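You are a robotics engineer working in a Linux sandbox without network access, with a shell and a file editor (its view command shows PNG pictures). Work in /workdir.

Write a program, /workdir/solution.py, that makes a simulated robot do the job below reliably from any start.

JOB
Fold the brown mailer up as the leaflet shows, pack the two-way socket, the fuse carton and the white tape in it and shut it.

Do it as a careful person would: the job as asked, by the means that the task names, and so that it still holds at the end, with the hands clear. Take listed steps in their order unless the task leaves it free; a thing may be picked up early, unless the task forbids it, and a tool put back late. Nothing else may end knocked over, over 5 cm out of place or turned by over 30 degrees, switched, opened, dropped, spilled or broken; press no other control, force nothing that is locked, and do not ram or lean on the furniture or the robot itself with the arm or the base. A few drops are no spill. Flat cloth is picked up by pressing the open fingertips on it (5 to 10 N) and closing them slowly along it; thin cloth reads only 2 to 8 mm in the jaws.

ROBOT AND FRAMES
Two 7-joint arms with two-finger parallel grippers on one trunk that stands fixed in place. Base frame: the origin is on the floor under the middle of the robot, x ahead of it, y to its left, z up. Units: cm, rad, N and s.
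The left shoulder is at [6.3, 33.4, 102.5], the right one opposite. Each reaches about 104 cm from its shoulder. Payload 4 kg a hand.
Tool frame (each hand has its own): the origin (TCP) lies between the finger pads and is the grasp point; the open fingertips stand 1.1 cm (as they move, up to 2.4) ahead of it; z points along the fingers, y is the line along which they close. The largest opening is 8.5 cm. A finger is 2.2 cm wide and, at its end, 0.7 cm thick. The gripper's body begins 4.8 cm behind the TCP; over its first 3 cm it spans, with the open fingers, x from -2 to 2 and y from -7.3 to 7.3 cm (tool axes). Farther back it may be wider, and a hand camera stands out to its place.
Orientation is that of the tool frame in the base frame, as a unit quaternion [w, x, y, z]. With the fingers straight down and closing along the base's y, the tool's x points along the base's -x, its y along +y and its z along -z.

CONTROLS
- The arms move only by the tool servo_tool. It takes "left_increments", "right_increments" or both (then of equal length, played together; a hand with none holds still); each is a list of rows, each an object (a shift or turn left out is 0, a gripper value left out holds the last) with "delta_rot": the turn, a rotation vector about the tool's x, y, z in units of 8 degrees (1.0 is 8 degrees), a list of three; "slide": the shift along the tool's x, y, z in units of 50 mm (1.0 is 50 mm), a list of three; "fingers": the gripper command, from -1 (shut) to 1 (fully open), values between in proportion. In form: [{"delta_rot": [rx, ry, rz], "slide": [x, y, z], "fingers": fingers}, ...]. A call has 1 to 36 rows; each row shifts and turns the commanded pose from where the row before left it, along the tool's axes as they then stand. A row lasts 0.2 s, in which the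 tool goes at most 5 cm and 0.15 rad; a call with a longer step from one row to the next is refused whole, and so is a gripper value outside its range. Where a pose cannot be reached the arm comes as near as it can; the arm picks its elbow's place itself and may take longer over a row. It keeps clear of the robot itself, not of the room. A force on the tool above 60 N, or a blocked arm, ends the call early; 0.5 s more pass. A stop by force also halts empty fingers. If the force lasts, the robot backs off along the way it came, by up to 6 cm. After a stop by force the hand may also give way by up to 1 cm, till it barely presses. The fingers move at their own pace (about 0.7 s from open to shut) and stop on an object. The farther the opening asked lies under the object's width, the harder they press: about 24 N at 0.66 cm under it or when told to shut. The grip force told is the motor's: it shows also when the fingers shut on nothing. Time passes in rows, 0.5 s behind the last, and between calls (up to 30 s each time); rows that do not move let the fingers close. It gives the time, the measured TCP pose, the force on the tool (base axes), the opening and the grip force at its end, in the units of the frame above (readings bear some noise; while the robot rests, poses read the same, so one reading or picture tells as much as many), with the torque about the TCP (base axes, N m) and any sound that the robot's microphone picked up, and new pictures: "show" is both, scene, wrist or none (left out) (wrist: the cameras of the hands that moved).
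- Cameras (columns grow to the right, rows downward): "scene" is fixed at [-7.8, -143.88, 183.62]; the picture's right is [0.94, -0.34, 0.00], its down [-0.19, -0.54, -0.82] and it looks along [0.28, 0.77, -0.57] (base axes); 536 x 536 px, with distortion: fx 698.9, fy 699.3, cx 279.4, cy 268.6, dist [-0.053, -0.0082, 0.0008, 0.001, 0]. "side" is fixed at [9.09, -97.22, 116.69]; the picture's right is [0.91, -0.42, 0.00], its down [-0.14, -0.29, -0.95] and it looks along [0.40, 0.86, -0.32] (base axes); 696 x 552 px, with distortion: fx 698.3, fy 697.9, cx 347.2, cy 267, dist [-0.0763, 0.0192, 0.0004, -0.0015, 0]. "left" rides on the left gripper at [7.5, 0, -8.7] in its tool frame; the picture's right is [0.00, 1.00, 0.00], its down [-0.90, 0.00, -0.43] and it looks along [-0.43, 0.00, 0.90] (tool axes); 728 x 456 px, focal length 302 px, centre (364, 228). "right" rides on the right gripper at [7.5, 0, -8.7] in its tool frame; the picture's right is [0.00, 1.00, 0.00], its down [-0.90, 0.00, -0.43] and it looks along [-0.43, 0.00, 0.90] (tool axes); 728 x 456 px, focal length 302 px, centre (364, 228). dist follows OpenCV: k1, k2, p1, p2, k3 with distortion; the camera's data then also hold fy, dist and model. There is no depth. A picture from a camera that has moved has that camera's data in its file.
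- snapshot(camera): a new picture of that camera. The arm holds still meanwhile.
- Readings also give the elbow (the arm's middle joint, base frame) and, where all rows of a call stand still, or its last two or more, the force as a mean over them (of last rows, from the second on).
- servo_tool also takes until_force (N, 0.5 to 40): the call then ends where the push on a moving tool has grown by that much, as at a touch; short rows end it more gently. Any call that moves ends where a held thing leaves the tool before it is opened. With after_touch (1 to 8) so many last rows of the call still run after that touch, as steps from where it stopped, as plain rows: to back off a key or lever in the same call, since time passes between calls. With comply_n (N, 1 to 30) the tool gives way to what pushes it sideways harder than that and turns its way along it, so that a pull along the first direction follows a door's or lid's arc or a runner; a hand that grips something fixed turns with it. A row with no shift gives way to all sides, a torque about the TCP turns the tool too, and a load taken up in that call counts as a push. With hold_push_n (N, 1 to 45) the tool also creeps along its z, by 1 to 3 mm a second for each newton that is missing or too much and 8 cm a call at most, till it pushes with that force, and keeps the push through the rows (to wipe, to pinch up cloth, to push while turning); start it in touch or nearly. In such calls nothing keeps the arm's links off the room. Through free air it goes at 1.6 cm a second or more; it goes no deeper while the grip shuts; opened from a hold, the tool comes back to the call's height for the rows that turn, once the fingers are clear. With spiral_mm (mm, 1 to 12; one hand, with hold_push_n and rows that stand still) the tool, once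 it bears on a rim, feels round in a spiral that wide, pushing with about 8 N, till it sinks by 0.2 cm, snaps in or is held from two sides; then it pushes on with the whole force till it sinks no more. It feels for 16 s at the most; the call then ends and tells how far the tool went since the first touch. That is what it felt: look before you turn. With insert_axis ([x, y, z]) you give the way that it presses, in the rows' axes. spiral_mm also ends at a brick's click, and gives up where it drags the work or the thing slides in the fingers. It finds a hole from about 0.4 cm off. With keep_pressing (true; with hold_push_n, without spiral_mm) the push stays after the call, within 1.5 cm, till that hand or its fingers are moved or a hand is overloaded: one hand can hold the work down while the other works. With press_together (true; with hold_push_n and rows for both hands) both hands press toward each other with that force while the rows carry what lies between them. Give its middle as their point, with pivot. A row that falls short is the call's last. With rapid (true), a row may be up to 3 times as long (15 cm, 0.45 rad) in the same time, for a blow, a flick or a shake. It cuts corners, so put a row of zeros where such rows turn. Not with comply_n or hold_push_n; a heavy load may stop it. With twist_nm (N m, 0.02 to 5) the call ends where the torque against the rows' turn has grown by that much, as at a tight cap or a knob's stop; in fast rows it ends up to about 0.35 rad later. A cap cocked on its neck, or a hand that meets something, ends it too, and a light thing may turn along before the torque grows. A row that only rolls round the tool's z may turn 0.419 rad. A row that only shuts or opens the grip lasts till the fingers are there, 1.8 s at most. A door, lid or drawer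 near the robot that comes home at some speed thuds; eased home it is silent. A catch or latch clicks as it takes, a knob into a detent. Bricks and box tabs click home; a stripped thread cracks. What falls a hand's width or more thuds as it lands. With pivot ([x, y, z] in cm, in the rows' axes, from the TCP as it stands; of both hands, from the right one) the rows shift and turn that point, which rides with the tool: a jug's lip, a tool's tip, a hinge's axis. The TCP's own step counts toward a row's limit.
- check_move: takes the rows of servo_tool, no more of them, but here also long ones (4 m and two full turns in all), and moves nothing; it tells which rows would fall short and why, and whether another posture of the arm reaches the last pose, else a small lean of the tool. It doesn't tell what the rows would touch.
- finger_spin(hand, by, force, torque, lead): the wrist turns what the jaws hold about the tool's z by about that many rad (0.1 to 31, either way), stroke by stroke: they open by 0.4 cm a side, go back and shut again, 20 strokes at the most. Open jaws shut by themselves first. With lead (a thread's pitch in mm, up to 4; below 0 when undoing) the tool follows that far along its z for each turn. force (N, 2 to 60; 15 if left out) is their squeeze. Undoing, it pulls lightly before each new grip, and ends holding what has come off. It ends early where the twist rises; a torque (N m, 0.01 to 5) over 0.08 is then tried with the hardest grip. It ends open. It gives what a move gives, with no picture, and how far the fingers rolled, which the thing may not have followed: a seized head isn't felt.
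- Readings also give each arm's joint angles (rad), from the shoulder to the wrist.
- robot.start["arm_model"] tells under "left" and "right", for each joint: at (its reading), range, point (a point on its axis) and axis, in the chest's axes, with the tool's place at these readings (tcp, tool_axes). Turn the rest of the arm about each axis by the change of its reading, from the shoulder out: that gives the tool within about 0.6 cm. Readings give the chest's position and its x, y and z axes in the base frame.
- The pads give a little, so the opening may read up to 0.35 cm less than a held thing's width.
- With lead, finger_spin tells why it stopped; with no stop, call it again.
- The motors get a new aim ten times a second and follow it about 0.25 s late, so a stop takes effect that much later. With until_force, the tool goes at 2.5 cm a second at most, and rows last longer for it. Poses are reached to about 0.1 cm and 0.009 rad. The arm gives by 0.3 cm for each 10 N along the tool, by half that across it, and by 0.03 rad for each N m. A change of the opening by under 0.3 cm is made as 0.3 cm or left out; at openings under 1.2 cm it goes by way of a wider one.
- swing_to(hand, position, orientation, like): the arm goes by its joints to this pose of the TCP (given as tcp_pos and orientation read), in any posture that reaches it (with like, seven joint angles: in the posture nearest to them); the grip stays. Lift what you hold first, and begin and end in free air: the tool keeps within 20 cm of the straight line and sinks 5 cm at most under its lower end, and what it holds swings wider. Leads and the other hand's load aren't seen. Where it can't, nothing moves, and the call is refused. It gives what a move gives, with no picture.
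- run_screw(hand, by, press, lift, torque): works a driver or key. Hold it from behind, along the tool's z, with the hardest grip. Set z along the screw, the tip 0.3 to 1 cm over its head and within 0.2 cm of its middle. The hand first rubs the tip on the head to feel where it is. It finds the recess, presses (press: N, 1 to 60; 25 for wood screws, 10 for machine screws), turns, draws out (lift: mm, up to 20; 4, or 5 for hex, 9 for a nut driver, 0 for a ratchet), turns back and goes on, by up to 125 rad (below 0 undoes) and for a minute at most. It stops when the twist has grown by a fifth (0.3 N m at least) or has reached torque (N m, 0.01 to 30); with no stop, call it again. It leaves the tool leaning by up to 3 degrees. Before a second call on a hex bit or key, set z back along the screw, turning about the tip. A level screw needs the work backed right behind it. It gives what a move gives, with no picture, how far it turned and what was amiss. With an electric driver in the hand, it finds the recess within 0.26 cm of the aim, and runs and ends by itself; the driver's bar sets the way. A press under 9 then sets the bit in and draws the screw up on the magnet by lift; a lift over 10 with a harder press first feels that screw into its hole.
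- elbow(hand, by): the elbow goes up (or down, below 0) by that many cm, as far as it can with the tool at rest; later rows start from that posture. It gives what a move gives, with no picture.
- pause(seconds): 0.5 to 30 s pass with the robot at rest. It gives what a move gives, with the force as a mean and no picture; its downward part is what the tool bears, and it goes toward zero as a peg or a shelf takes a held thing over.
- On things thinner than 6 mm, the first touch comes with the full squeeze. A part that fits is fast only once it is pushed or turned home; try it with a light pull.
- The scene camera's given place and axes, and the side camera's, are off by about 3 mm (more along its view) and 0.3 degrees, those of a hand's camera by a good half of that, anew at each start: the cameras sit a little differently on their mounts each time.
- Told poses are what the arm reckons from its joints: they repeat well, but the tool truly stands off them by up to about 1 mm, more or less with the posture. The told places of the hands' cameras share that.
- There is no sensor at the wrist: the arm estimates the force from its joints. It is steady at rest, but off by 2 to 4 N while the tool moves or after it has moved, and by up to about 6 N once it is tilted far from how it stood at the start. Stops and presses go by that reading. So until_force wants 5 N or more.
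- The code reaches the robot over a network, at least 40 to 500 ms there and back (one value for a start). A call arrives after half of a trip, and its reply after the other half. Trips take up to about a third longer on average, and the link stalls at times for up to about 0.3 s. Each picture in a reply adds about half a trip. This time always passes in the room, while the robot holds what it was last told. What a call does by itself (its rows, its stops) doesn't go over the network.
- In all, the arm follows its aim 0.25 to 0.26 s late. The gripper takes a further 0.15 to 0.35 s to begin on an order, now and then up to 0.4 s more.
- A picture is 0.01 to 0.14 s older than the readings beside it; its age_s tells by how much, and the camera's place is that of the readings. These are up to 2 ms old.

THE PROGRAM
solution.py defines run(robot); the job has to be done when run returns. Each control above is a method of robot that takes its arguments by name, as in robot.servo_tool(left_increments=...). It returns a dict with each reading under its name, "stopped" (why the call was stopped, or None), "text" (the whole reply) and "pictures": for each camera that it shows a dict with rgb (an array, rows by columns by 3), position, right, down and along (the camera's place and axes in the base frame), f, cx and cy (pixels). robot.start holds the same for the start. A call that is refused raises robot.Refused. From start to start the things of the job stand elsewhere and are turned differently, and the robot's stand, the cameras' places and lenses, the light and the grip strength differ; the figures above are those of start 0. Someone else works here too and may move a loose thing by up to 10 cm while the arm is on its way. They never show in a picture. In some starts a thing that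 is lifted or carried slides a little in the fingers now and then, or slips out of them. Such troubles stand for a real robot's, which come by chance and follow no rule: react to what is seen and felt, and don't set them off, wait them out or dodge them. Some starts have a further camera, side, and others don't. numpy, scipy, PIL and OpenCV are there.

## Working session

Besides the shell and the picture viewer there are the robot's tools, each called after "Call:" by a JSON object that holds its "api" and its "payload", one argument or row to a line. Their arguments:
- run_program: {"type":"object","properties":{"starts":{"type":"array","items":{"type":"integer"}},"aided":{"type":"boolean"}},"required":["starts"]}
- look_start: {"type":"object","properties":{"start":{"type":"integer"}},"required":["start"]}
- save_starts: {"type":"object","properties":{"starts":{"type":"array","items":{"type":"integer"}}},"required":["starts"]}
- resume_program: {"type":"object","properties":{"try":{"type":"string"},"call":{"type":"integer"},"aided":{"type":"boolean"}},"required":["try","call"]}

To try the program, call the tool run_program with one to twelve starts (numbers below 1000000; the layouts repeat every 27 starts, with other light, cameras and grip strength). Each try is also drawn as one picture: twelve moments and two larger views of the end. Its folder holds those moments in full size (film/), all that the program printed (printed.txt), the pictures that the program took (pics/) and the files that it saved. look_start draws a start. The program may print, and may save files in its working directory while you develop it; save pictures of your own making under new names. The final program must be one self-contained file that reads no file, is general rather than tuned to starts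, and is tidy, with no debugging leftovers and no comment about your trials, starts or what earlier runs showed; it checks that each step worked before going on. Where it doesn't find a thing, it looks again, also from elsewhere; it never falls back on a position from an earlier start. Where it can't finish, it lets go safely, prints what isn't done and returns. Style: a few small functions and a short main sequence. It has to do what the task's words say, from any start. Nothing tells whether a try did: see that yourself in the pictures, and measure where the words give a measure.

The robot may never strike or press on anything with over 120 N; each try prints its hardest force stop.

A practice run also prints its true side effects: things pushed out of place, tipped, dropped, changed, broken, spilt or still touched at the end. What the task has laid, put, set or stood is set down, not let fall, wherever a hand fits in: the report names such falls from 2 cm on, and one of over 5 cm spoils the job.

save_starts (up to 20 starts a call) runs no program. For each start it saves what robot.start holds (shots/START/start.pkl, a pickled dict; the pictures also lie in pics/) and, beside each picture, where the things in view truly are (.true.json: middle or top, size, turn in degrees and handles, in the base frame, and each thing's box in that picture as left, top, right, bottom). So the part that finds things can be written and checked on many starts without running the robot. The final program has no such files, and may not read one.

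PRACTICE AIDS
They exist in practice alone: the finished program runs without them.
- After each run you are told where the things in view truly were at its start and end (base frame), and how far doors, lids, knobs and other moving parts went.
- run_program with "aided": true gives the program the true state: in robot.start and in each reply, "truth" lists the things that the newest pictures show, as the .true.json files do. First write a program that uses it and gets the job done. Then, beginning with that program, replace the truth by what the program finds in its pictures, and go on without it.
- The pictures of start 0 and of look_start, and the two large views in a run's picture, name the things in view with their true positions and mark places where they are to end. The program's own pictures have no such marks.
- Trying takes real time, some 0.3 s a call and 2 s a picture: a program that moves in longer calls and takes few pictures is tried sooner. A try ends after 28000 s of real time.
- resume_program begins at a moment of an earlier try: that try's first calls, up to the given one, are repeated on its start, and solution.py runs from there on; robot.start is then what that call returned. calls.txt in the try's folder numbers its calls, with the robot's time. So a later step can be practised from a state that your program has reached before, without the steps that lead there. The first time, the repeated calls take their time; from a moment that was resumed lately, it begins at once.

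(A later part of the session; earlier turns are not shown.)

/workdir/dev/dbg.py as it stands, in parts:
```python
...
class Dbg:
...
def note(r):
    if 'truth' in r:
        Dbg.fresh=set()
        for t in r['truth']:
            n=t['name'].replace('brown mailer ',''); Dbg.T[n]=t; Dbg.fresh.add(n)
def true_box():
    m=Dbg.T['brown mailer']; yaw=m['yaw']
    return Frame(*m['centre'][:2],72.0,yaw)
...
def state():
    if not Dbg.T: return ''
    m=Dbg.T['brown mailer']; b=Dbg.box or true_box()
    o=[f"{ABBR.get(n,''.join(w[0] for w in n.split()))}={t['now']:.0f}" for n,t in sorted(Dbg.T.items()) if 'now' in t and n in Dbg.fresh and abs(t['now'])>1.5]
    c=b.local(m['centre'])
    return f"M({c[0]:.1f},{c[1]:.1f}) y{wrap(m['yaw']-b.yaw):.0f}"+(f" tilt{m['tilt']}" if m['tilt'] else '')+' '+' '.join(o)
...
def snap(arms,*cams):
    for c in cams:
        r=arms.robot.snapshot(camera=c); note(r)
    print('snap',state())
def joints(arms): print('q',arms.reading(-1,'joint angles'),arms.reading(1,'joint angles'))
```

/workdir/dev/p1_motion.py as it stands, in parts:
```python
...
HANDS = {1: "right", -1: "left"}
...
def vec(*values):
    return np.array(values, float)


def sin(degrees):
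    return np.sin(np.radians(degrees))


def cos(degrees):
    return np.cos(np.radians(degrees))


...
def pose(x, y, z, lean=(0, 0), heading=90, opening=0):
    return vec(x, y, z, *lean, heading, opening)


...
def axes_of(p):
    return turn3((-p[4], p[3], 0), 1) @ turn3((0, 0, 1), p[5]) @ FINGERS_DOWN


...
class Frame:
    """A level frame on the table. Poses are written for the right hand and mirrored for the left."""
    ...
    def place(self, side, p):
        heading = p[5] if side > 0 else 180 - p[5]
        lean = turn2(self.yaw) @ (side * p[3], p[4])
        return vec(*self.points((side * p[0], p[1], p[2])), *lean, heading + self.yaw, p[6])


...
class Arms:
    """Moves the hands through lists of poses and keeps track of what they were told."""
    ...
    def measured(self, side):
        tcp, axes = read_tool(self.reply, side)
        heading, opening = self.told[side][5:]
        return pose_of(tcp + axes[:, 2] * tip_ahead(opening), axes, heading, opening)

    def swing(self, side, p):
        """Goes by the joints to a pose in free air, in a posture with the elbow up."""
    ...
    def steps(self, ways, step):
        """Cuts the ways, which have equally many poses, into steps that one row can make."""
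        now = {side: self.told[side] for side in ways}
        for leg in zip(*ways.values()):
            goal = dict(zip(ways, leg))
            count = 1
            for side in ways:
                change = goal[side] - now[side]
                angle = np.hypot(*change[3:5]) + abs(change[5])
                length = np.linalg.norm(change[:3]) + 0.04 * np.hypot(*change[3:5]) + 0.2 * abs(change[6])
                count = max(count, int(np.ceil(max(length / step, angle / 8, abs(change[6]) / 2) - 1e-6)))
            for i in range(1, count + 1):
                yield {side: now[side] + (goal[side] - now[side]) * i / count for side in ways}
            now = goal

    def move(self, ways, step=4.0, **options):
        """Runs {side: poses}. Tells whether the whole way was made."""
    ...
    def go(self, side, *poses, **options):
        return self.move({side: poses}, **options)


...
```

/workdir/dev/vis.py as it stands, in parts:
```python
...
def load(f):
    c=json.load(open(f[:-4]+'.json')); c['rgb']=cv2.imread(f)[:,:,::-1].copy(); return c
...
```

View /workdir/start0/pics/000_side.png

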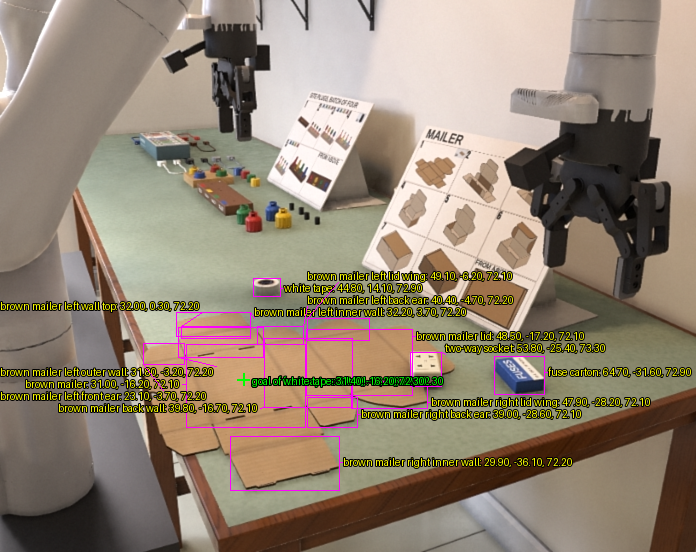

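```bash
cd /workdir; python3 - <<'E'
import json,pickle,glob
t=json.load(open(glob.glob('shots/5/pics/*side.true.json')[0]))
L=t if isinstance(t,list) else t.get('things',t)
for x in L[:8]: print(x)
s=pickle.load(open('shots/5/start.pkl','rb'))
print(s.keys()); print(s['arm_model']['right'])
E
tail -5 runs/015_start13/calls.txt; ls runs/015_start13/film
```

```text
{'name': 'brown mailer', 'centre': [55.4, 5.7, 72.2], 'size': [19.6, 11.3, 0.3], 'yaw': -87.0, 'tilt': 0, 'foot_top_z': [72.0, 72.3], 'box': [294, 291, 381, 336]}
{'name': 'two-way socket', 'centre': [54.5, -24.9, 73.0], 'size': [6.2, 3.7, 2.1], 'yaw': -81.0, 'tilt': 0, 'foot_top_z': [72.0, 74.1], 'box': [398, 355, 432, 381]}
{'name': 'brown mailer inside', 'top': [55.8, 5.7, 72.3], 'size': [15.2, 8.6], 'yaw': -87.0}
{'name': 'fuse carton', 'centre': [73.1, -14.2, 72.9], 'size': [6.6, 4.0, 1.8], 'yaw': 124.0, 'tilt': 0, 'foot_top_z': [72.0, 73.8], 'box': [433, 313, 466, 333]}
{'name': 'white tape', 'centre': [65.1, 42.0, 72.9], 'size': [4.7, 4.5, 1.8], 'yaw': 17.0, 'tilt': 0, 'foot_top_z': [72.0, 73.8], 'box': [288, 246, 305, 258]}
{'name': 'brown mailer right inner wall', 'centre': [56.4, -14.2, 72.2], 'handles': [[56.5, -16.5, 72.2]], 'moves': 'turns', 'axis': [-1.0, -0.05, 0.0], 'pivot': [56.2, -11.1, 72.2], 'now': -0.0, 'shut_open': [90.0, 0.0], 'box': [362, 334, 417, 360]}
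{'name': 'brown mailer right wall top', 'centre': [56.2, -10.8, 72.2], 'moves': 'turns', 'axis': [-1.0, -0.05, 0.0], 'pivot': [56.2, -10.4, 72.2], 'now': -0.0, 'shut_open': [90.0, 0.0], 'box': [360, 332, 400, 348]}
{'name': 'brown mailer right outer wall', 'centre': [56.0, -7.3, 72.2], 'moves': 'turns', 'axis': [-1.0, -0.05, 0.0], 'pivot': [55.9, -4.1, 72.2], 'now': 0.0, 'shut_open': [90.0, 0.0], 'box': [342, 321, 400, 348]}
dict_keys(['stopped', 'text', 't', 'left_tcp_pos', 'left_orientation', 'left_force', 'left_torque', 'left_width', 'left_grip_force', 'left_joint angles', 'left_elbow', 'right_tcp_pos', 'right_orientation', 'right_force', 'right_torque', 'right_width', 'right_grip_force', 'right_joint angles', 'right_elbow', 'chest position', 'chest axes', 'pictures', 'arm_model'])
{'at': [-0.06859, 0.54734, -0.69831, 1.37323, 0.34994, 1.3467, 2.50734], 'range': [[-3.05433, 3.05433], [-2.19911, 2.19911], [-3.05433, 3.05433], [0.03491, 2.53073], [-3.05433, 3.05433], [-2.04204, 2.04204], [-3.05433, 3.05433]], 'point': [[6.0, -33.0, -12.84], [5.96, -33.54, 0.0], [16.84, -34.92, 17.96], [27.45, -35.16, 36.14], [43.5, -22.61, 31.7], [51.8, -16.47, 29.34], [51.77, -16.46, 12.59]], 'axis': [[0.0, 0.0, 1.0], [0.0686, 0.9976, 0.0], [-0.5192, 0.0357, -0.8539], [-0.4952, 0.8018, 0.3346], [-0.785, -0.5779, 0.2232], [-0.5928, 0.8054, 0.0004], [0.001, 0.0002, 1.0]], 'slides': [False, False, False, False, False, False, False], 'tcp': [51.76, -16.46, -1.61], 'tool_axes': [[-1.0, -0.0003, 0.001], [-0.0003, 1.0, -0.0002], [-0.001, -0.0002, -1.0]]}
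19 43.9 s servo_tool
20 45.9 s servo_tool
21 47.9 s servo_tool
22 48.3 s snapshot
23 50.6 s servo_tool
00_0s.png
01_5s.png
02_11s.png
03_11s.png
04_18s.png
05_23s.png
06_33s.png
07_38s.png
08_44s.png
09_44s.png
10_51s.png
11_51s.png
```

```bash
cd /workdir; cat > dev/t5.py <<'E'
def pad(u,v,z,out,ramp,opening,heading):
    """pose that puts the inner tip edge of the finger on the side `out` at u,v,z"""
    d=vec(cos(out),sin(out)); c=vec(u,v)-d*opening/2*cos(ramp)
    return pose(*c,z+(opening/2+0.65)*sin(ramp),lean=d*ramp,heading=heading,opening=opening)
def run(robot):
    note(robot.start); arms=Arms(robot)
    W=Frame(41,0,72,-90)
    for s in (1,-1): arms.swing(s,W.place(s,pose(24,0,20,heading=180)))
    joints(arms)
    b=true_box()
    def corner(f,s,z): return f.place(s,pose(14.75+1.1,-s*(5.8+0.65),z,heading=180))
    def out(f,s,z): return f.place(s,pose(16.8,-s*7.4,z,heading=180))
    arms.move({s:[out(b,s,8),out(b,s,1)] for s in HANDS})
    arms.move({s:[out(b,s,0.0),corner(b,s,0.0)] for s in HANDS},step=0.5)
    fs=[Frame(*(b.origin+(W.origin-b.origin)*k),b.yaw+(W.yaw-b.yaw)*k) for k in np.linspace(0,1,4)[1:]]
    Dbg.box=W
    arms.move({s:[corner(f,s,0.0) for f in fs] for s in HANDS},step=1)
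    arms.move({s:[out(W,s,0.3),out(W,s,6)] for s in HANDS},step=2)
    snap(arms,'scene')
    box=Dbg.box=true_box()
    hold=lambda z: box.place(-1,pose(1,-2.5,z,lean=(0,-30),heading=270,opening=8.5))
    def P(v,z,ramp=3): return box.place(1,pad(4,v,z,90,ramp,4,180))
    arms.move({-1:[hold(8),hold(1.5)],1:[P(29.5,6),P(29.5,1)]}); 
    arms.move({-1:[hold(-0.3)],1:[P(29.5,-0.1)]},step=0.5)
    joints(arms)
    arms.go(1,P(28.3,-0.1),step=0.3)
    snap(arms,'scene')
    for a in (3,6,10,15,20,25,30,35,40,50,60):
        r=22.65-0.012*min(a,25)
        arms.go(1,P(5.65+r*cos(a),r*sin(a)),step=0.4)
    snap(arms,'scene')
    arms.go(1,P(5.65+r*cos(a)+5,r*sin(a)-2),step=1)
    snap(arms,'scene')
    joints(arms)
E
dev/mk p1_motion.py dbg.py t5.py
```

```text
(no output)
```

Call:
{"api": "run_program", "payload": {
  "starts": [1],
  "aided": true
}}

```text
start 1: the program ran to its end; ended at 62 s after 25 calls; force stops 0; side effects: order box is still touched; picture: runs/016_start1/film.png
truly, at the start (base frame, cm): brown mailer middle [47.3, 12.1, 72.2], turned -94.0 degrees; two-way socket middle [40.6, -16.3, 73.0], turned 0.0 degrees; brown mailer inside top [47.7, 12.0, 72.3], turned -94.0 degrees; fuse carton middle [57.7, -16.8, 72.9], turned 133.0 degrees; white tape middle [58.2, 37.5, 72.9], turned 35.0 degrees; brown mailer left inner wall middle [48.5, 31.9, 72.2], turned to -0.0 degrees (shut 90.0, open 0.0); brown mailer left wall top middle [48.3, 28.5, 72.2], turned to -0.0 degrees (shut 90.0, open 0.0); brown mailer left outer wall middle [48.1, 25.0, 72.2], turned to 0.0 degrees (shut 90.0, open 0.0); brown mailer left back ear middle [56.7, 23.5, 72.2], turned to -0.0 degrees (shut 90.0, open 0.0); brown mailer right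 inner wall middle [46.1, -7.8, 72.2], turned to -0.0 degrees (shut 90.0, open 0.0); brown mailer left front ear middle [39.4, 24.6, 72.2], turned to -0.0 degrees (shut 90.0, open 0.0); brown mailer right wall top middle [46.3, -4.4, 72.2], turned to -0.0 degrees (shut 90.0, open 0.0); brown mailer right outer wall middle [46.5, -0.9, 72.2], turned to 0.0 degrees (shut 90.0, open 0.0); brown mailer left lid wing middle [65.4, 22.0, 72.2], turned to -0.0 degrees (shut 90.0, open 0.0); brown mailer right front ear middle [37.9, 0.6, 72.2], turned to -0.0 degrees (shut 90.0, open 0.0); brown mailer right back ear middle [55.2, -0.5, 72.2], turned to -0.0 degrees (shut 90.0, open 0.0)
truly, at the end (base frame, cm): brown mailer middle [41.0, 0.0, 72.1], turned -90.0 degrees; two-way socket middle [39.0, -25.1, 73.0], turned 2.0 degrees; brown mailer inside top [41.4, 0.0, 72.3], turned -90.0 degrees; fuse carton middle [57.6, -17.2, 72.9], turned 138.0 degrees; white tape middle [58.2, 37.5, 72.9], turned 35.0 degrees; brown mailer front wall middle [32.2, 0.0, 72.2], turned to 0.4 degrees (shut 90.0, open 0.0); brown mailer back wall middle [49.8, -0.1, 72.1], turned to -0.0 degrees (shut 90.0, open 0.0); brown mailer left front ear middle [32.4, 12.0, 72.2], turned to 0.0 degrees (shut 90.0, open 0.0); brown mailer left outer wall middle [41.1, 13.0, 72.2], turned to 0.0 degrees (shut 90.0, open 0.0); brown mailer right front ear middle [32.3, -12.0, 72.2], turned to 0.1 degrees (shut 90.0, open 0.0); brown mailer right outer wall middle [41.0, -13.0, 72.2], turned to 0.0 degrees (shut 90.0, open 0.0); brown mailer left wall top middle [41.1, 16.5, 72.2], turned to 0.0 degrees (shut 90.0, open 0.0); brown mailer left back ear middle [49.7, 11.9, 72.2], turned to 0.3 degrees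 (shut 90.0, open 0.0); brown mailer right back ear middle [49.6, -12.1, 72.2], turned to 0.0 degrees (shut 90.0, open 0.0); brown mailer right wall top middle [40.9, -16.5, 72.2], turned to -0.0 degrees (shut 90.0, open 0.0); brown mailer left inner wall middle [41.1, 19.9, 72.2], turned to 0.0 degrees (shut 90.0, open 0.0)
truly, parts that move: brown mailer left inner wall turns from 90 (shut) to 0 (open) degrees: -0 at the start, -0 to -0 on the way, 0 at the end; brown mailer left wall top turns from 90 (shut) to 0 (open) degrees: -0 at the start, -0 to -0 on the way, 0 at the end; brown mailer left outer wall turns from 90 (shut) to 0 (open) degrees: 0 at the start, 0 to 0 on the way, 0 at the end; brown mailer left back ear turns from 90 (shut) to 0 (open) degrees: -0 at the start, -0 to 0.4 on the way, 0.3 at the end; brown mailer right inner wall turns from 90 (shut) to 0 (open) degrees: -0 at the start, -0 to -0 on the way, -0 at the end; brown mailer left front ear turns from 90 (shut) to 0 (open) degrees: -0 at the start, -0 to -0 on the way, 0 at the end; brown mailer right wall top turns from 90 (shut) to 0 (open) degrees: -0 at the start, -0 to -0 on the way, -0 at the end; brown mailer right outer wall turns from 90 (shut) to 0 (open) degrees: 0 at the start, 0 to 0 on the way, 0 at the end
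q [ 0.2   0.27 -0.05  1.95  0.01  0.92  1.31] [ 0.19  0.27 -0.07  1.95  0.02  0.92  1.3 ]
 19s r e(-0.01,-0.09,-0.02) F(0,-0,1) l e(0.04,0.04,0.02) F(-0,1,2) M(0.0,0.0) y0 
 21s r e(0.05,-0.05,-0.03) F(2,-2,1) l e(-0.04,0.04,-0.01) F(-2,2,1) M(0.0,0.0) y0 
 25s r e(0.01,-0.01,-0.01) F(2,-0,0) l e(0.03,-0.01,-0.01) F(-1,3,1) M(0.0,0.0) y0 
 27s r e(-0.02,0.03,0.00) F(0,-1,-1) l e(-0.03,-0.06,0.01) F(-0,-0,1) M(0.0,0.0) y0 
snap M(0.0,0.0) y0 
 32s l e(0.03,0.06,0.03) F(1,-2,-0) r e(0.03,-0.04,-0.03) F(1,-1,1) w4.01 M(0.0,0.0) y0 
 34s l e(0.01,0.05,1.03) F(-1,-4,26) r e(-0.05,-0.06,0.13) F(1,-0,2) w4.01 M(0.0,0.0) y0 
q [ 1.58  0.93  0.69  2.17  0.8  -0.07  1.16] [ 0.39  1.29 -0.12  0.58  0.1   1.32  1.11]
 36s r e(0.01,0.22,0.13) F(0,6,-0) w4.08 M(0.0,0.0) y0 
snap M(0.0,0.0) y0 
 38s r e(0.04,0.21,0.06) F(1,5,-2) w4.08 M(0.0,0.0) y0 bw=2 lid=2
 40s r e(0.05,0.23,0.14) F(1,5,-1) w4.08 M(0.0,0.0) y0 bw=3 lid=4
 41s r e(0.06,0.23,0.13) F(0,5,-2) w4.08 M(0.0,0.0) y0 bw=5 lid=6 tuck=2
 43s r e(0.07,0.24,0.11) F(-0,5,-2) w4.08 M(0.0,0.0) y0 bw=8 lid=9 tuck=3
 45s r e(0.07,0.24,0.11) F(-0,6,-1) w4.08 M(0.0,0.0) y0 bw=10 lid=12 tuck=4
 47s r e(0.06,0.21,0.12) F(-0,6,0) w4.08 M(0.0,0.0) y0 bw=13 lid=14 tuck=6
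 49s r e(0.06,0.03,0.13) F(-1,5,-0) w4.05 M(0.0,0.0) y0 bw=14 lid=20 tuck=6
 51s r e(-0.03,-0.11,0.03) F(-0,1,-0) w4.01 M(0.0,0.0) y0 lid=3
 53s r e(-0.05,-0.07,0.13) F(0,1,-1) w4.01 M(0.0,0.0) y0 lid=3
 56s r e(0.00,-0.14,0.06) F(1,1,-2) w4.01 M(0.0,0.0) y0 
 59s r e(0.02,-0.10,0.10) F(1,1,-0) w4.01 M(0.0,0.0) y0 
snap M(0.0,0.0) y0 
 62s r e(0.02,-0.09,0.07) F(1,-0,0) w4.01 M(0.0,0.0) y0 
snap M(0.0,0.0) y0 
q [ 1.58  0.93  0.7   2.17  0.8  -0.08  1.16] [ 0.43  0.9  -0.13  0.88  0.08  1.42  1.05]
```

```bash
cd /workdir; cat > dev/tc.py <<'E'
def jaw(u,v,z,lean,heading,opening,finger=1):
    """pose that puts the inner tip edge of one finger (at heading-90 for finger=1) at u,v,z"""
    p=pose(u,v,z,lean,heading,opening)
    p[:3]-=finger*opening/2*axes_of(p)[:,1]
    return p
def setup(arms,W):
    for s in (1,-1): arms.swing(s,W.place(s,pose(24,0,20,heading=180)))
    b=true_box()
    def corner(f,s,z): return f.place(s,pose(14.75+1.1,-s*(5.8+0.65),z,heading=180))
    def out(f,s,z): return f.place(s,pose(16.8,-s*7.4,z,heading=180))
    arms.move({s:[out(b,s,8),out(b,s,1)] for s in HANDS})
    arms.move({s:[out(b,s,0.0),corner(b,s,0.0)] for s in HANDS},step=0.5)
    fs=[Frame(*(b.origin+(W.origin-b.origin)*k),b.yaw+(W.yaw-b.yaw)*k) for k in np.linspace(0,1,4)[1:]]
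    Dbg.box=W
    arms.move({s:[corner(f,s,0.0) for f in fs] for s in HANDS},step=1)
    arms.move({s:[out(W,s,0.3),out(W,s,6)] for s in HANDS},step=2)
    snap(arms,'scene')
    Dbg.box=true_box()
    return Dbg.box
def wait(arms,t):
    note(arms.robot.pause(seconds=t)); print('wait',state())
E
cat > dev/t6.py <<'E'
def run(robot):
    note(robot.start); arms=Arms(robot)
    box=setup(arms,Frame(45,8,72,-90))
    L=lambda p: box.place(-1,p); R=lambda p: box.place(1,p)
    hold=lambda z: L(pose(3,17.5,z,heading=270,opening=8.5))
    P=lambda u,z: R(jaw(u,18.7,z,(3,0),90,3))
    arms.move({-1:[hold(8),hold(1.5)],1:[P(15.2,6),P(15.2,1)]})
    arms.move({-1:[hold(-1.2)],1:[P(15.2,-0.1)]},step=0.5)
    joints(arms)
    arms.go(1,P(13.5,-0.1),step=0.3)
    for a in (5,10,15,20,25,30,35):
        r=4.8
        arms.go(1,P(8.7+r*cos(a),-0.1+5.5*sin(a)),step=0.2)
    arms.go(1,P(15.5,2),step=1)
    snap(arms,'scene')
    wait(arms,3)
    hold2=lambda z: L(pose(2,-2.5,z,lean=(0,-30),heading=270,opening=8.5))
    Q=lambda u,v,z,h=90: R(jaw(u,v,z,(58,0),h,8.5))
    arms.move({-1:[hold(4),hold2(4),hold2(1)],1:[P(16,4),Q(16,18.7,4),Q(15.2,18.7,1)]})
    arms.move({-1:[hold2(-0.4)],1:[Q(15.2,18.7,0.65)]},step=0.5)
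    joints(arms)
    arms.go(1,Q(13.2,18.7,0.65),Q(11.8,18.6,1.2),step=0.4)
    snap(arms,'scene')
    for a in (15,25,35,45,55,65,75,85,95,105,112):
        arms.go(1,Q(11.5,5.65+12.6*cos(a),12.6*sin(a)-0.8*min(1,a/30),90+0.86*a),step=0.8)
        if a in (45,112): snap(arms,'scene'); joints(arms)
    arms.go(1,Q(11.5,5.65+12.6*cos(88),11.8,180),Q(18,5.65+12.6*cos(88),14,180),step=1)
    snap(arms,'scene')
    wait(arms,3);wait(arms,10)
    joints(arms)
E
dev/mk p1_motion.py dbg.py tc.py t6.py
```

```text
(no output)
```

Call:
{"api": "run_program", "payload": {
  "starts": [1],
  "aided": true
}}

```text
start 1: the program ran to its end; ended at 101 s after 41 calls; force stops 0; side effects: none; picture: runs/017_start1/film.png
truly, at the start (base frame, cm): brown mailer middle [47.3, 12.1, 72.2], turned -94.0 degrees; two-way socket middle [40.6, -16.3, 73.0], turned 0.0 degrees; brown mailer inside top [47.7, 12.0, 72.3], turned -94.0 degrees; fuse carton middle [57.7, -16.8, 72.9], turned 133.0 degrees; white tape middle [58.2, 37.5, 72.9], turned 35.0 degrees; brown mailer left inner wall middle [48.5, 31.9, 72.2], turned to -0.0 degrees (shut 90.0, open 0.0); brown mailer left wall top middle [48.3, 28.5, 72.2], turned to -0.0 degrees (shut 90.0, open 0.0); brown mailer left outer wall middle [48.1, 25.0, 72.2], turned to 0.0 degrees (shut 90.0, open 0.0); brown mailer left back ear middle [56.7, 23.5, 72.2], turned to -0.0 degrees (shut 90.0, open 0.0); brown mailer right inner wall middle [46.1, -7.8, 72.2], turned to -0.0 degrees (shut 90.0, open 0.0); brown mailer left front ear middle [39.4, 24.6, 72.2], turned to -0.0 degrees (shut 90.0, open 0.0); brown mailer right wall top middle [46.3, -4.4, 72.2], turned to -0.0 degrees (shut 90.0,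 open 0.0); brown mailer right outer wall middle [46.5, -0.9, 72.2], turned to 0.0 degrees (shut 90.0, open 0.0); brown mailer left lid wing middle [65.4, 22.0, 72.2], turned to -0.0 degrees (shut 90.0, open 0.0); brown mailer right front ear middle [37.9, 0.6, 72.2], turned to -0.0 degrees (shut 90.0, open 0.0); brown mailer right back ear middle [55.2, -0.5, 72.2], turned to -0.0 degrees (shut 90.0, open 0.0)
truly, at the end (base frame, cm): brown mailer middle [44.9, 8.5, 72.2], turned -88.0 degrees; two-way socket middle [40.6, -17.0, 73.0], turned -4.0 degrees; brown mailer inside top [45.3, 8.5, 72.3], turned -88.0 degrees; fuse carton middle [57.7, -16.8, 72.9], turned 133.0 degrees; white tape middle [58.2, 37.5, 72.9], turned 35.0 degrees; brown mailer front wall middle [36.2, 8.3, 72.2], turned to 0.0 degrees (shut 90.0, open 0.0); brown mailer back wall middle [53.7, 8.7, 72.2], turned to -0.0 degrees (shut 90.0, open 0.0); brown mailer left outer wall middle [44.6, 21.5, 72.2], turned to 0.0 degrees (shut 90.0, open 0.0); brown mailer left front ear middle [35.9, 20.3, 72.2], turned to 0.0 degrees (shut 90.0, open 0.0); brown mailer right inner wall middle [45.5, -11.4, 72.2], turned to -0.0 degrees (shut 90.0, open 0.0); brown mailer right wall top middle [45.4, -8.0, 72.2], turned to -0.0 degrees (shut 90.0, open 0.0); brown mailer right front ear middle [36.6, -3.7, 72.2], turned to 0.1 degrees (shut 90.0, open 0.0); brown mailer right outer wall middle [45.3, -4.5, 72.2], turned to 0.0 degrees (shut 90.0, open 0.0); brown mailer left wall top middle [44.5, 25.0, 72.2], turned to 0.0 degrees (shut 90.0, open 0.0); brown mailer left back ear middle [53.3, 20.7, 72.2], turned to 0.1 degrees (shut 90.0, open 0.0); brown mailer right back ear middle [53.9,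 -3.3, 72.2], turned to 0.1 degrees (shut 90.0, open 0.0)
truly, parts that move: brown mailer left inner wall turns from 90 (shut) to 0 (open) degrees: -0 at the start, -0 to -0 on the way, 0 at the end; brown mailer left wall top turns from 90 (shut) to 0 (open) degrees: -0 at the start, -0 to -0 on the way, 0 at the end; brown mailer left outer wall turns from 90 (shut) to 0 (open) degrees: 0 at the start, 0 to 0 on the way, 0 at the end; brown mailer left back ear turns from 90 (shut) to 0 (open) degrees: -0 at the start, -0 to 0.1 on the way, 0.1 at the end; brown mailer right inner wall turns from 90 (shut) to 0 (open) degrees: -0 at the start, -0 to -0 on the way, -0 at the end; brown mailer left front ear turns from 90 (shut) to 0 (open) degrees: -0 at the start, -0 to -0 on the way, 0 at the end; brown mailer right wall top turns from 90 (shut) to 0 (open) degrees: -0 at the start, -0 to -0 on the way, -0 at the end; brown mailer right outer wall turns from 90 (shut) to 0 (open) degrees: 0 at the start, 0 to 0 on the way, 0 at the end
-3,0,-0) M(0.0,0.0) y0 
 24s r e(-0.04,-0.01,0.01) F(-1,-0,-0) l e(-0.03,0.02,-0.04) F(-1,2,0) M(0.0,0.0) y0 
 26s r e(-0.01,-0.02,0.06) F(1,1,-1) l e(0.01,-0.04,0.04) F(0,-0,-1) M(0.0,0.0) y0 
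snap M(0.0,0.0) y0 
 31s l e(-0.03,-0.04,-0.02) F(-0,-0,-1) r e(-0.07,-0.01,0.01) F(0,-0,-0) w3.08 M(0.0,0.0) y0 
 33s l e(0.03,0.04,1.38) F(-4,-9,22) r e(-0.04,-0.00,0.19) F(0,0,4) w3.08 M(0.0,0.1) y0 
q [ 0.21  1.07 -0.34  1.2   0.38  0.93  2.53] [ 0.55  1.08  0.31  1.1  -0.38  1.   -0.2 ]
 36s r e(0.77,0.08,0.27) F(11,-3,5) w2.43 M(0.0,0.1) y0 
  !! ['stopped in row 3 (right hand): the held thing left the tool; the commanded pose is now the measured one']
 38s r e(0.48,0.03,-0.21) F(2,-0,-2) w3.00 M(-0.1,0.1) y0 
 40s r e(-0.07,0.08,0.07) F(1,-1,-2) w3.00 M(-0.1,0.1) y0 
 42s r e(-0.01,0.11,0.07) F(1,-1,-2) w3.00 M(-0.1,0.1) y0 
 43s r e(-0.03,0.11,0.07) F(1,-1,-2) w3.00 M(-0.1,0.1) y0 
 45s r e(0.04,0.04,-0.04) F(0,-1,-3) w3.00 M(-0.1,0.1) y0 
 46s r e(-0.00,0.06,-0.01) F(-0,-1,-3) w3.00 M(-0.1,0.1) y0 
 48s r e(-0.04,0.07,0.00) F(1,-0,-2) w3.00 M(-0.1,0.1) y0 
 50s r e(-0.02,0.03,0.01) F(-1,1,1) w3.00 M(-0.1,0.1) y0 
snap M(-0.1,0.1) y0 
wait M(-0.1,0.1) y0 
 58s l e(0.05,0.12,1.24) F(1,1,0) r e(-0.02,0.09,0.04) F(0,-0,4) M(-0.1,0.1) y0 
 59s l e(0.10,0.17,1.24) F(0,0,1) r e(-0.01,0.04,-0.00) F(-0,0,5) M(-0.1,0.1) y0 
q [ 1.38  0.94  0.75  2.34  0.45 -0.34  1.71] [-0.16  1.22 -0.34  1.3  -0.92  0.93  0.72]
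 62s r e(0.01,0.11,0.07) F(2,1,1) M(-0.5,-0.1) y2 
snap M(-0.5,-0.1) y2 
 64s r e(0.02,0.05,0.03) F(1,1,1) M(-0.5,-0.1) y2 
 66s r e(0.06,0.06,0.05) F(1,0,1) M(-0.5,-0.1) y2 
 67s r e(0.08,0.10,0.07) F(-0,0,2) M(-0.5,-0.1) y2 
 69s r e(0.12,0.08,0.06) F(-1,2,3) M(-0.5,-0.1) y2 
snap M(-0.5,-0.1) y2 
q [ 1.38  0.93  0.75  2.34  0.45 -0.34  1.71] [-0.25  1.06 -0.56  1.61 -0.89  0.72  1.38]
 71s r e(0.07,0.09,0.08) F(1,1,2) M(-0.5,-0.1) y2 
 73s r e(0.10,0.08,0.07) F(-0,2,3) M(-0.5,-0.1) y2 
 74s r e(0.11,0.12,0.06) F(-0,1,3) M(-0.5,-0.1) y2 
 76s r e(0.04,0.07,0.08) F(-0,1,3) M(-0.5,-0.1) y2 
 78s r e(0.09,0.07,0.04) F(-0,2,3) M(-0.5,-0.1) y2 
 80s r e(0.11,0.10,0.05) F(0,1,3) M(-0.5,-0.1) y2 
 81s r e(0.09,0.09,0.04) F(-1,1,4) M(-0.5,-0.1) y2 
snap M(-0.5,-0.1) y2 
q [ 1.38  0.93  0.75  2.34  0.45 -0.34  1.71] [-0.61  1.2  -1.    2.13 -0.65  0.18  2.38]
 86s r e(0.11,0.08,-0.05) F(-0,-0,2) M(-0.5,-0.1) y2 
snap M(-0.5,-0.1) y2 
wait M(-0.5,-0.1) y2 
wait M(-0.5,-0.1) y2 
q [ 1.38  0.93  0.75  2.34  0.45 -0.34  1.71] [-0.65  1.01 -0.84  1.97 -0.65  0.56  2.23]
```

```bash
cd /workdir; python3 - <<'E'
import re
s=open('dev/p1_motion.py').read()
s=s.replace("""                for side in ways:
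                    self.told[side] = self.measured(side)
                return False""","""                self.told = {side: self.measured(side) for side in HANDS}
                return False""")
open('dev/p1_motion.py','w').write(s)
E
cat >> dev/dbg.py <<'E'
import pickle,os
class Replay:
    def __init__(s,robot):
        s.r=robot; s.Refused=robot.Refused; s.log=[]; s.old=[]; s.f=open('replies.pkl','wb')
        if RESUME:
            f=open(f'/workdir/runs/{RESUME[0]}/replies.pkl','rb')
            s.old=[pickle.load(f) for _ in range(RESUME[1]+1)]
            s.start=s.old.pop(0); Dbg.mute=True
        else: s.start=robot.start
        s.n=0; s.keep(s.start)
    def keep(s,r): pickle.dump(r,s.f); s.f.flush()
    def __getattr__(s,name):
        def call(**k):
            s.n+=1
            if s.old: r=s.old.pop(0)
            else:
                Dbg.mute=False
                try: r=getattr(s.r,name)(**k)
                except s.Refused as e: r={'refused':str(e)}
            s.keep(r); Dbg.n=s.n
            if 'refused' in r: raise s.Refused(r['refused'])
            note(r)
            return r
        return call
Dbg.mute=False; Dbg.n=0
_print=print
def print(*a,**k):
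    if not Dbg.mute: _print(*a,**k)
E
sed -i 's/print(tag,f"{self.reply\[.t.\]:.0f}s"/print(f"#{Dbg.n}",tag/' dev/dbg.py
cat > dev/mk <<'E'
#!/bin/bash
# usage: [R="'017_start1',12"] mk files...
cd /workdir/dev; cat "$@" > ../solution.py
cat >> ../solution.py <<F

RESUME=(${R})
_run=run
def run(robot):
    robot=Replay(robot); note(robot.start); _run(robot)
F
python3 -m py_compile ../solution.py
E
grep -n "Dbg.n" dev/dbg.py
cat > dev/t6.py <<'E'
def run(robot):
    arms=Arms(robot)
    box=setup(arms,Frame(45,10,72,-90))
    L=lambda p: box.place(-1,p); R=lambda p: box.place(1,p)
    hold=lambda z: L(pose(3.5,17.5,z,heading=180,opening=8.5))
    P=lambda u,z: R(jaw(u,18.7,z,(3.5,0),90,8.5))
    arms.move({-1:[hold(8),hold(1.5)],1:[P(15.2,6),P(15.2,1)]})
    arms.move({-1:[hold(-1.2)],1:[P(15.2,-0.05)]},step=0.5)
    arms.go(1,P(13.6,-0.05),step=0.3)
    for a in (5,10,15,20,25,30,35):
        r=4.9
        arms.go(1,P(8.7+r*cos(a),-0.05+5.5*sin(a)),step=0.2)
    arms.go(1,P(15.5,2),step=1)
    snap(arms,'scene')
    wait(arms,3)
    hold2=lambda z: L(pose(2,-2.5,z,lean=(0,-30),heading=270,opening=8.5))
    Q=lambda u,v,z,h=90: R(jaw(u,v,z,(58,0),h,8.5))
    arms.move({-1:[hold(4),hold2(4),hold2(1)],1:[P(16,4),Q(16,18.7,4),Q(15.2,18.7,1)]})
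    arms.move({-1:[hold2(-0.4)],1:[Q(15.2,18.7,0.65)]},step=0.5)
    arms.go(1,Q(13.2,18.7,0.65),Q(11.8,18.6,1.2),step=0.4)
    snap(arms,'scene')
    for a in (15,25,35,45,55,65,75,85,95,105,112):
        arms.go(1,Q(11.5,5.65+12.6*cos(a),12.6*sin(a)-0.8*min(1,a/30),90+0.86*a),step=0.8)
        if a in (45,112): snap(arms,'scene'); joints(arms)
    arms.go(1,Q(11.5,5.65+12.6*cos(88),11.8,180),Q(18,5.65+12.6*cos(88),14,180),step=1)
    snap(arms,'scene')
    wait(arms,3);wait(arms,10)
E
dev/mk p1_motion.py dbg.py tc.py t6.py
```

```text
32:        print(f"#{Dbg.n}",tag,*o,state(),*snd)
59:            s.keep(r); Dbg.n=s.n
64:Dbg.mute=False; Dbg.n=0
```

Call:
{"api": "run_program", "payload": {
  "starts": [1],
  "aided": true
}}

```text
start 1: the program ran to its end; ended at 104 s after 41 calls; force stops 0; side effects: order box is still touched; picture: runs/018_start1/film.png
truly, at the start (base frame, cm): brown mailer middle [47.3, 12.1, 72.2], turned -94.0 degrees; two-way socket middle [40.6, -16.3, 73.0], turned 0.0 degrees; brown mailer inside top [47.7, 12.0, 72.3], turned -94.0 degrees; fuse carton middle [57.7, -16.8, 72.9], turned 133.0 degrees; white tape middle [58.2, 37.5, 72.9], turned 35.0 degrees; brown mailer left inner wall middle [48.5, 31.9, 72.2], turned to -0.0 degrees (shut 90.0, open 0.0); brown mailer left wall top middle [48.3, 28.5, 72.2], turned to -0.0 degrees (shut 90.0, open 0.0); brown mailer left outer wall middle [48.1, 25.0, 72.2], turned to 0.0 degrees (shut 90.0, open 0.0); brown mailer left back ear middle [56.7, 23.5, 72.2], turned to -0.0 degrees (shut 90.0, open 0.0); brown mailer right inner wall middle [46.1, -7.8, 72.2], turned to -0.0 degrees (shut 90.0, open 0.0); brown mailer left front ear middle [39.4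, 24.6, 72.2], turned to -0.0 degrees (shut 90.0, open 0.0); brown mailer right wall top middle [46.3, -4.4, 72.2], turned to -0.0 degrees (shut 90.0, open 0.0); brown mailer right outer wall middle [46.5, -0.9, 72.2], turned to 0.0 degrees (shut 90.0, open 0.0); brown mailer left lid wing middle [65.4, 22.0, 72.2], turned to -0.0 degrees (shut 90.0, open 0.0); brown mailer right front ear middle [37.9, 0.6, 72.2], turned to -0.0 degrees (shut 90.0, open 0.0); brown mailer right back ear middle [55.2, -0.5, 72.2], turned to -0.0 degrees (shut 90.0, open 0.0)
truly, at the end (base frame, cm): brown mailer middle [45.1, 10.3, 72.1], turned -90.0 degrees; two-way socket middle [40.6, -16.3, 73.0], turned 0.0 degrees; brown mailer inside top [45.5, 10.3, 72.3], turned -90.0 degrees; fuse carton middle [57.7, -16.8, 72.9], turned 133.0 degrees; white tape middle [58.2, 37.5, 72.9], turned 35.0 degrees; brown mailer front wall middle [36.3, 10.2, 72.2], turned to 0.1 degrees (shut 90.0, open 0.0); brown mailer left outer wall middle [45.0, 23.3, 72.2], turned to 0.0 degrees (shut 90.0, open 0.0); brown mailer left front ear middle [36.4, 22.2, 72.2], turned to 0.0 degrees (shut 90.0, open 0.0); brown mailer back wall middle [53.9, 10.3, 72.2], turned to 0.0 degrees (shut 90.0, open 0.0); brown mailer right inner wall middle [45.3, -9.7, 72.2], turned to -0.0 degrees (shut 90.0, open 0.0); brown mailer right wall top middle [45.3, -6.2, 72.2], turned to -0.0 degrees (shut 90.0, open 0.0); brown mailer right front ear middle [36.6, -1.8, 72.2], turned to 0.0 degrees (shut 90.0, open 0.0); brown mailer right outer wall middle [45.2, -2.7, 72.2], turned to 0.0 degrees (shut 90.0, open 0.0); brown mailer left wall top middle [45.0, 26.7, 72.2], turned to 0.0 degrees (shut 90.0, open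 0.0); brown mailer left back ear middle [53.7, 22.3, 72.2], turned to 0.2 degrees (shut 90.0, open 0.0); brown mailer right back ear middle [53.9, -1.7, 72.2], turned to 0.0 degrees (shut 90.0, open 0.0)
truly, parts that move: brown mailer left inner wall turns from 90 (shut) to 0 (open) degrees: -0 at the start, -0 to -0 on the way, 0 at the end; brown mailer left wall top turns from 90 (shut) to 0 (open) degrees: -0 at the start, -0 to -0 on the way, 0 at the end; brown mailer left outer wall turns from 90 (shut) to 0 (open) degrees: 0 at the start, 0 to 0 on the way, 0 at the end; brown mailer left back ear turns from 90 (shut) to 0 (open) degrees: -0 at the start, -0 to 0.2 on the way, 0.2 at the end; brown mailer right inner wall turns from 90 (shut) to 0 (open) degrees: -0 at the start, -0 to -0 on the way, -0 at the end; brown mailer left front ear turns from 90 (shut) to 0 (open) degrees: -0 at the start, -0 to -0 on the way, 0 at the end; brown mailer right wall top turns from 90 (shut) to 0 (open) degrees: -0 at the start, -0 to -0 on the way, -0 at the end; brown mailer right outer wall turns from 90 (shut) to 0 (open) degrees: 0 at the start, 0 to 0 on the way, 0 at the end
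#3  r e(-0.03,-0.01,-0.03) F(2,-1,1) l e(0.04,0.03,-0.04) F(1,-0,2) M(0.0,0.0) y0 
#4  r e(0.09,-0.00,-0.01) F(3,-3,0) l e(-0.01,-0.02,0.02) F(-3,1,-1) M(0.0,0.0) y0 
#5  r e(0.00,-0.04,0.00) F(-0,-0,-0) l e(-0.02,-0.06,-0.01) F(-2,2,-0) M(0.0,0.0) y0 
#6  r e(-0.02,0.01,-0.02) F(2,0,-1) l e(0.02,-0.00,0.03) F(-1,-1,-1) M(0.0,0.0) y0 
snap M(0.0,0.0) y0 
#8  l e(0.23,0.15,0.42) F(1,-1,7) r e(0.13,-0.03,-0.41) F(-0,1,-7) M(0.0,0.0) y0 
#9  l e(0.52,0.46,1.68) F(-4,-5,24) r e(0.17,-0.06,-0.15) F(2,1,-6) M(0.0,0.1) y0 
#10  r e(1.45,0.11,-0.17) F(18,-1,-4) M(-0.1,0.1) y0 
#11  r e(1.34,0.16,-0.62) F(16,0,-10) M(-0.1,0.1) y0 
#12  r e(1.34,0.17,-1.08) F(15,3,-11) M(-0.1,0.2) y0 
#13  r e(1.43,0.13,-1.53) F(14,7,-12) M(-0.1,0.2) y0 
#14  r e(1.50,0.05,-1.97) F(13,8,-14) M(-0.1,0.1) y0 
#15  r e(1.63,-0.07,-2.40) F(13,9,-14) M(-0.2,0.1) y0 
  !! ['stopped in row 3 (right hand): the arm was blocked (hand on the other arm); the commanded pose is now the measured one']
#16  r e(1.79,-0.13,-2.71) F(1,1,-2) M(-0.2,0.1) y0 
#17  r e(1.25,-0.45,-2.33) F(7,8,-13) M(-0.2,0.0) y0 
#18  r e(-0.05,-0.11,-0.19) F(-1,1,1) M(-0.1,0.0) y0 
snap M(-0.1,0.0) y0 
wait M(-0.2,0.0) y0 
#21  l e(-0.01,0.01,-0.06) F(1,1,1) r e(-0.05,-0.01,-0.03) F(0,0,2) M(-0.1,0.0) y0 
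#22  l e(0.23,0.09,1.08) F(1,-3,31) r e(0.04,-0.05,-0.03) F(0,0,6) M(-0.1,0.0) y0 
#23  r e(0.10,-0.07,-0.10) F(2,-0,1) M(-0.3,0.1) y1 
snap M(-0.3,0.1) y1 
#25  r e(0.05,-0.13,-0.08) F(1,1,2) M(-0.3,0.1) y1 
#26  r e(0.11,-0.08,-0.06) F(-0,2,3) M(-0.3,0.1) y1 
#27  r e(0.11,-0.13,-0.08) F(-1,1,3) M(-0.3,0.1) y1 
#28  r e(0.11,-0.07,-0.11) F(-2,2,4) M(-0.3,0.1) y1 
snap M(-0.3,0.1) y1 
q [ 1.39  0.97  0.81  2.37  0.56 -0.39  1.61] [-0.24  1.08 -0.61  1.6  -0.85  0.66  1.33]
#30  r e(0.11,-0.16,-0.06) F(-0,1,2) M(-0.3,0.1) y1 
#31  r e(0.06,-0.16,-0.03) F(-0,1,2) M(-0.3,0.1) y1 
#32  r e(0.13,-0.18,-0.05) F(-0,3,2) M(-0.3,0.1) y1 
#33  r e(0.12,-0.12,-0.06) F(1,2,3) M(-0.3,0.1) y1 
#34  r e(0.17,-0.11,-0.08) F(-1,1,3) M(-0.3,0.1) y1 
#35  r e(0.17,-0.10,-0.07) F(0,2,3) M(-0.3,0.1) y1 
#36  r e(0.17,-0.07,-0.09) F(0,1,3) M(-0.3,0.1) y1 
snap M(-0.3,0.1) y1 
q [ 1.39  0.97  0.81  2.37  0.56 -0.39  1.61] [-0.57  1.23 -1.04  2.13 -0.58  0.11  2.29]
#38  r e(0.12,-0.09,-0.17) F(-2,0,2) M(-0.3,0.1) y1 
snap M(-0.3,0.1) y1 
wait M(-0.3,0.1) y1 
wait M(-0.3,0.1) y0
```

```bash
cd /workdir; ls runs/018_start1/film runs/018_start1/pics; python3 - <<'E'
from PIL import Image
import glob
for f in sorted(glob.glob('runs/018_start1/film/*')): print(f,Image.open(f).size)
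E
```

```text
runs/018_start1/film:
00_0s.png
01_24s.png
02_27s.png
03_38s.png
04_51s.png
05_52s.png
06_65s.png
07_70s.png
08_78s.png
09_85s.png
10_89s.png
11_104s.png

runs/018_start1/pics:
000_left.json
000_left.png
000_right.json
000_right.png
000_scene.json
000_scene.png
000_side.json
000_side.png
009_scene.json
009_scene.png
025_scene.json
025_scene.png
031_scene.json
031_scene.png
037_scene.json
037_scene.png
047_scene.json
047_scene.png
049_scene.json
049_scene.png
runs/018_start1/film/00_0s.png (640, 400)
runs/018_start1/film/01_24s.png (640, 400)
runs/018_start1/film/02_27s.png (640, 400)
runs/018_start1/film/03_38s.png (640, 400)
runs/018_start1/film/04_51s.png (640, 400)
runs/018_start1/film/05_52s.png (640, 400)
runs/018_start1/film/06_65s.png (640, 400)
runs/018_start1/film/07_70s.png (640, 400)
runs/018_start1/film/08_78s.png (640, 400)
runs/018_start1/film/09_85s.png (640, 400)
runs/018_start1/film/10_89s.png (640, 400)
runs/018_start1/film/11_104s.png (640, 400)
```

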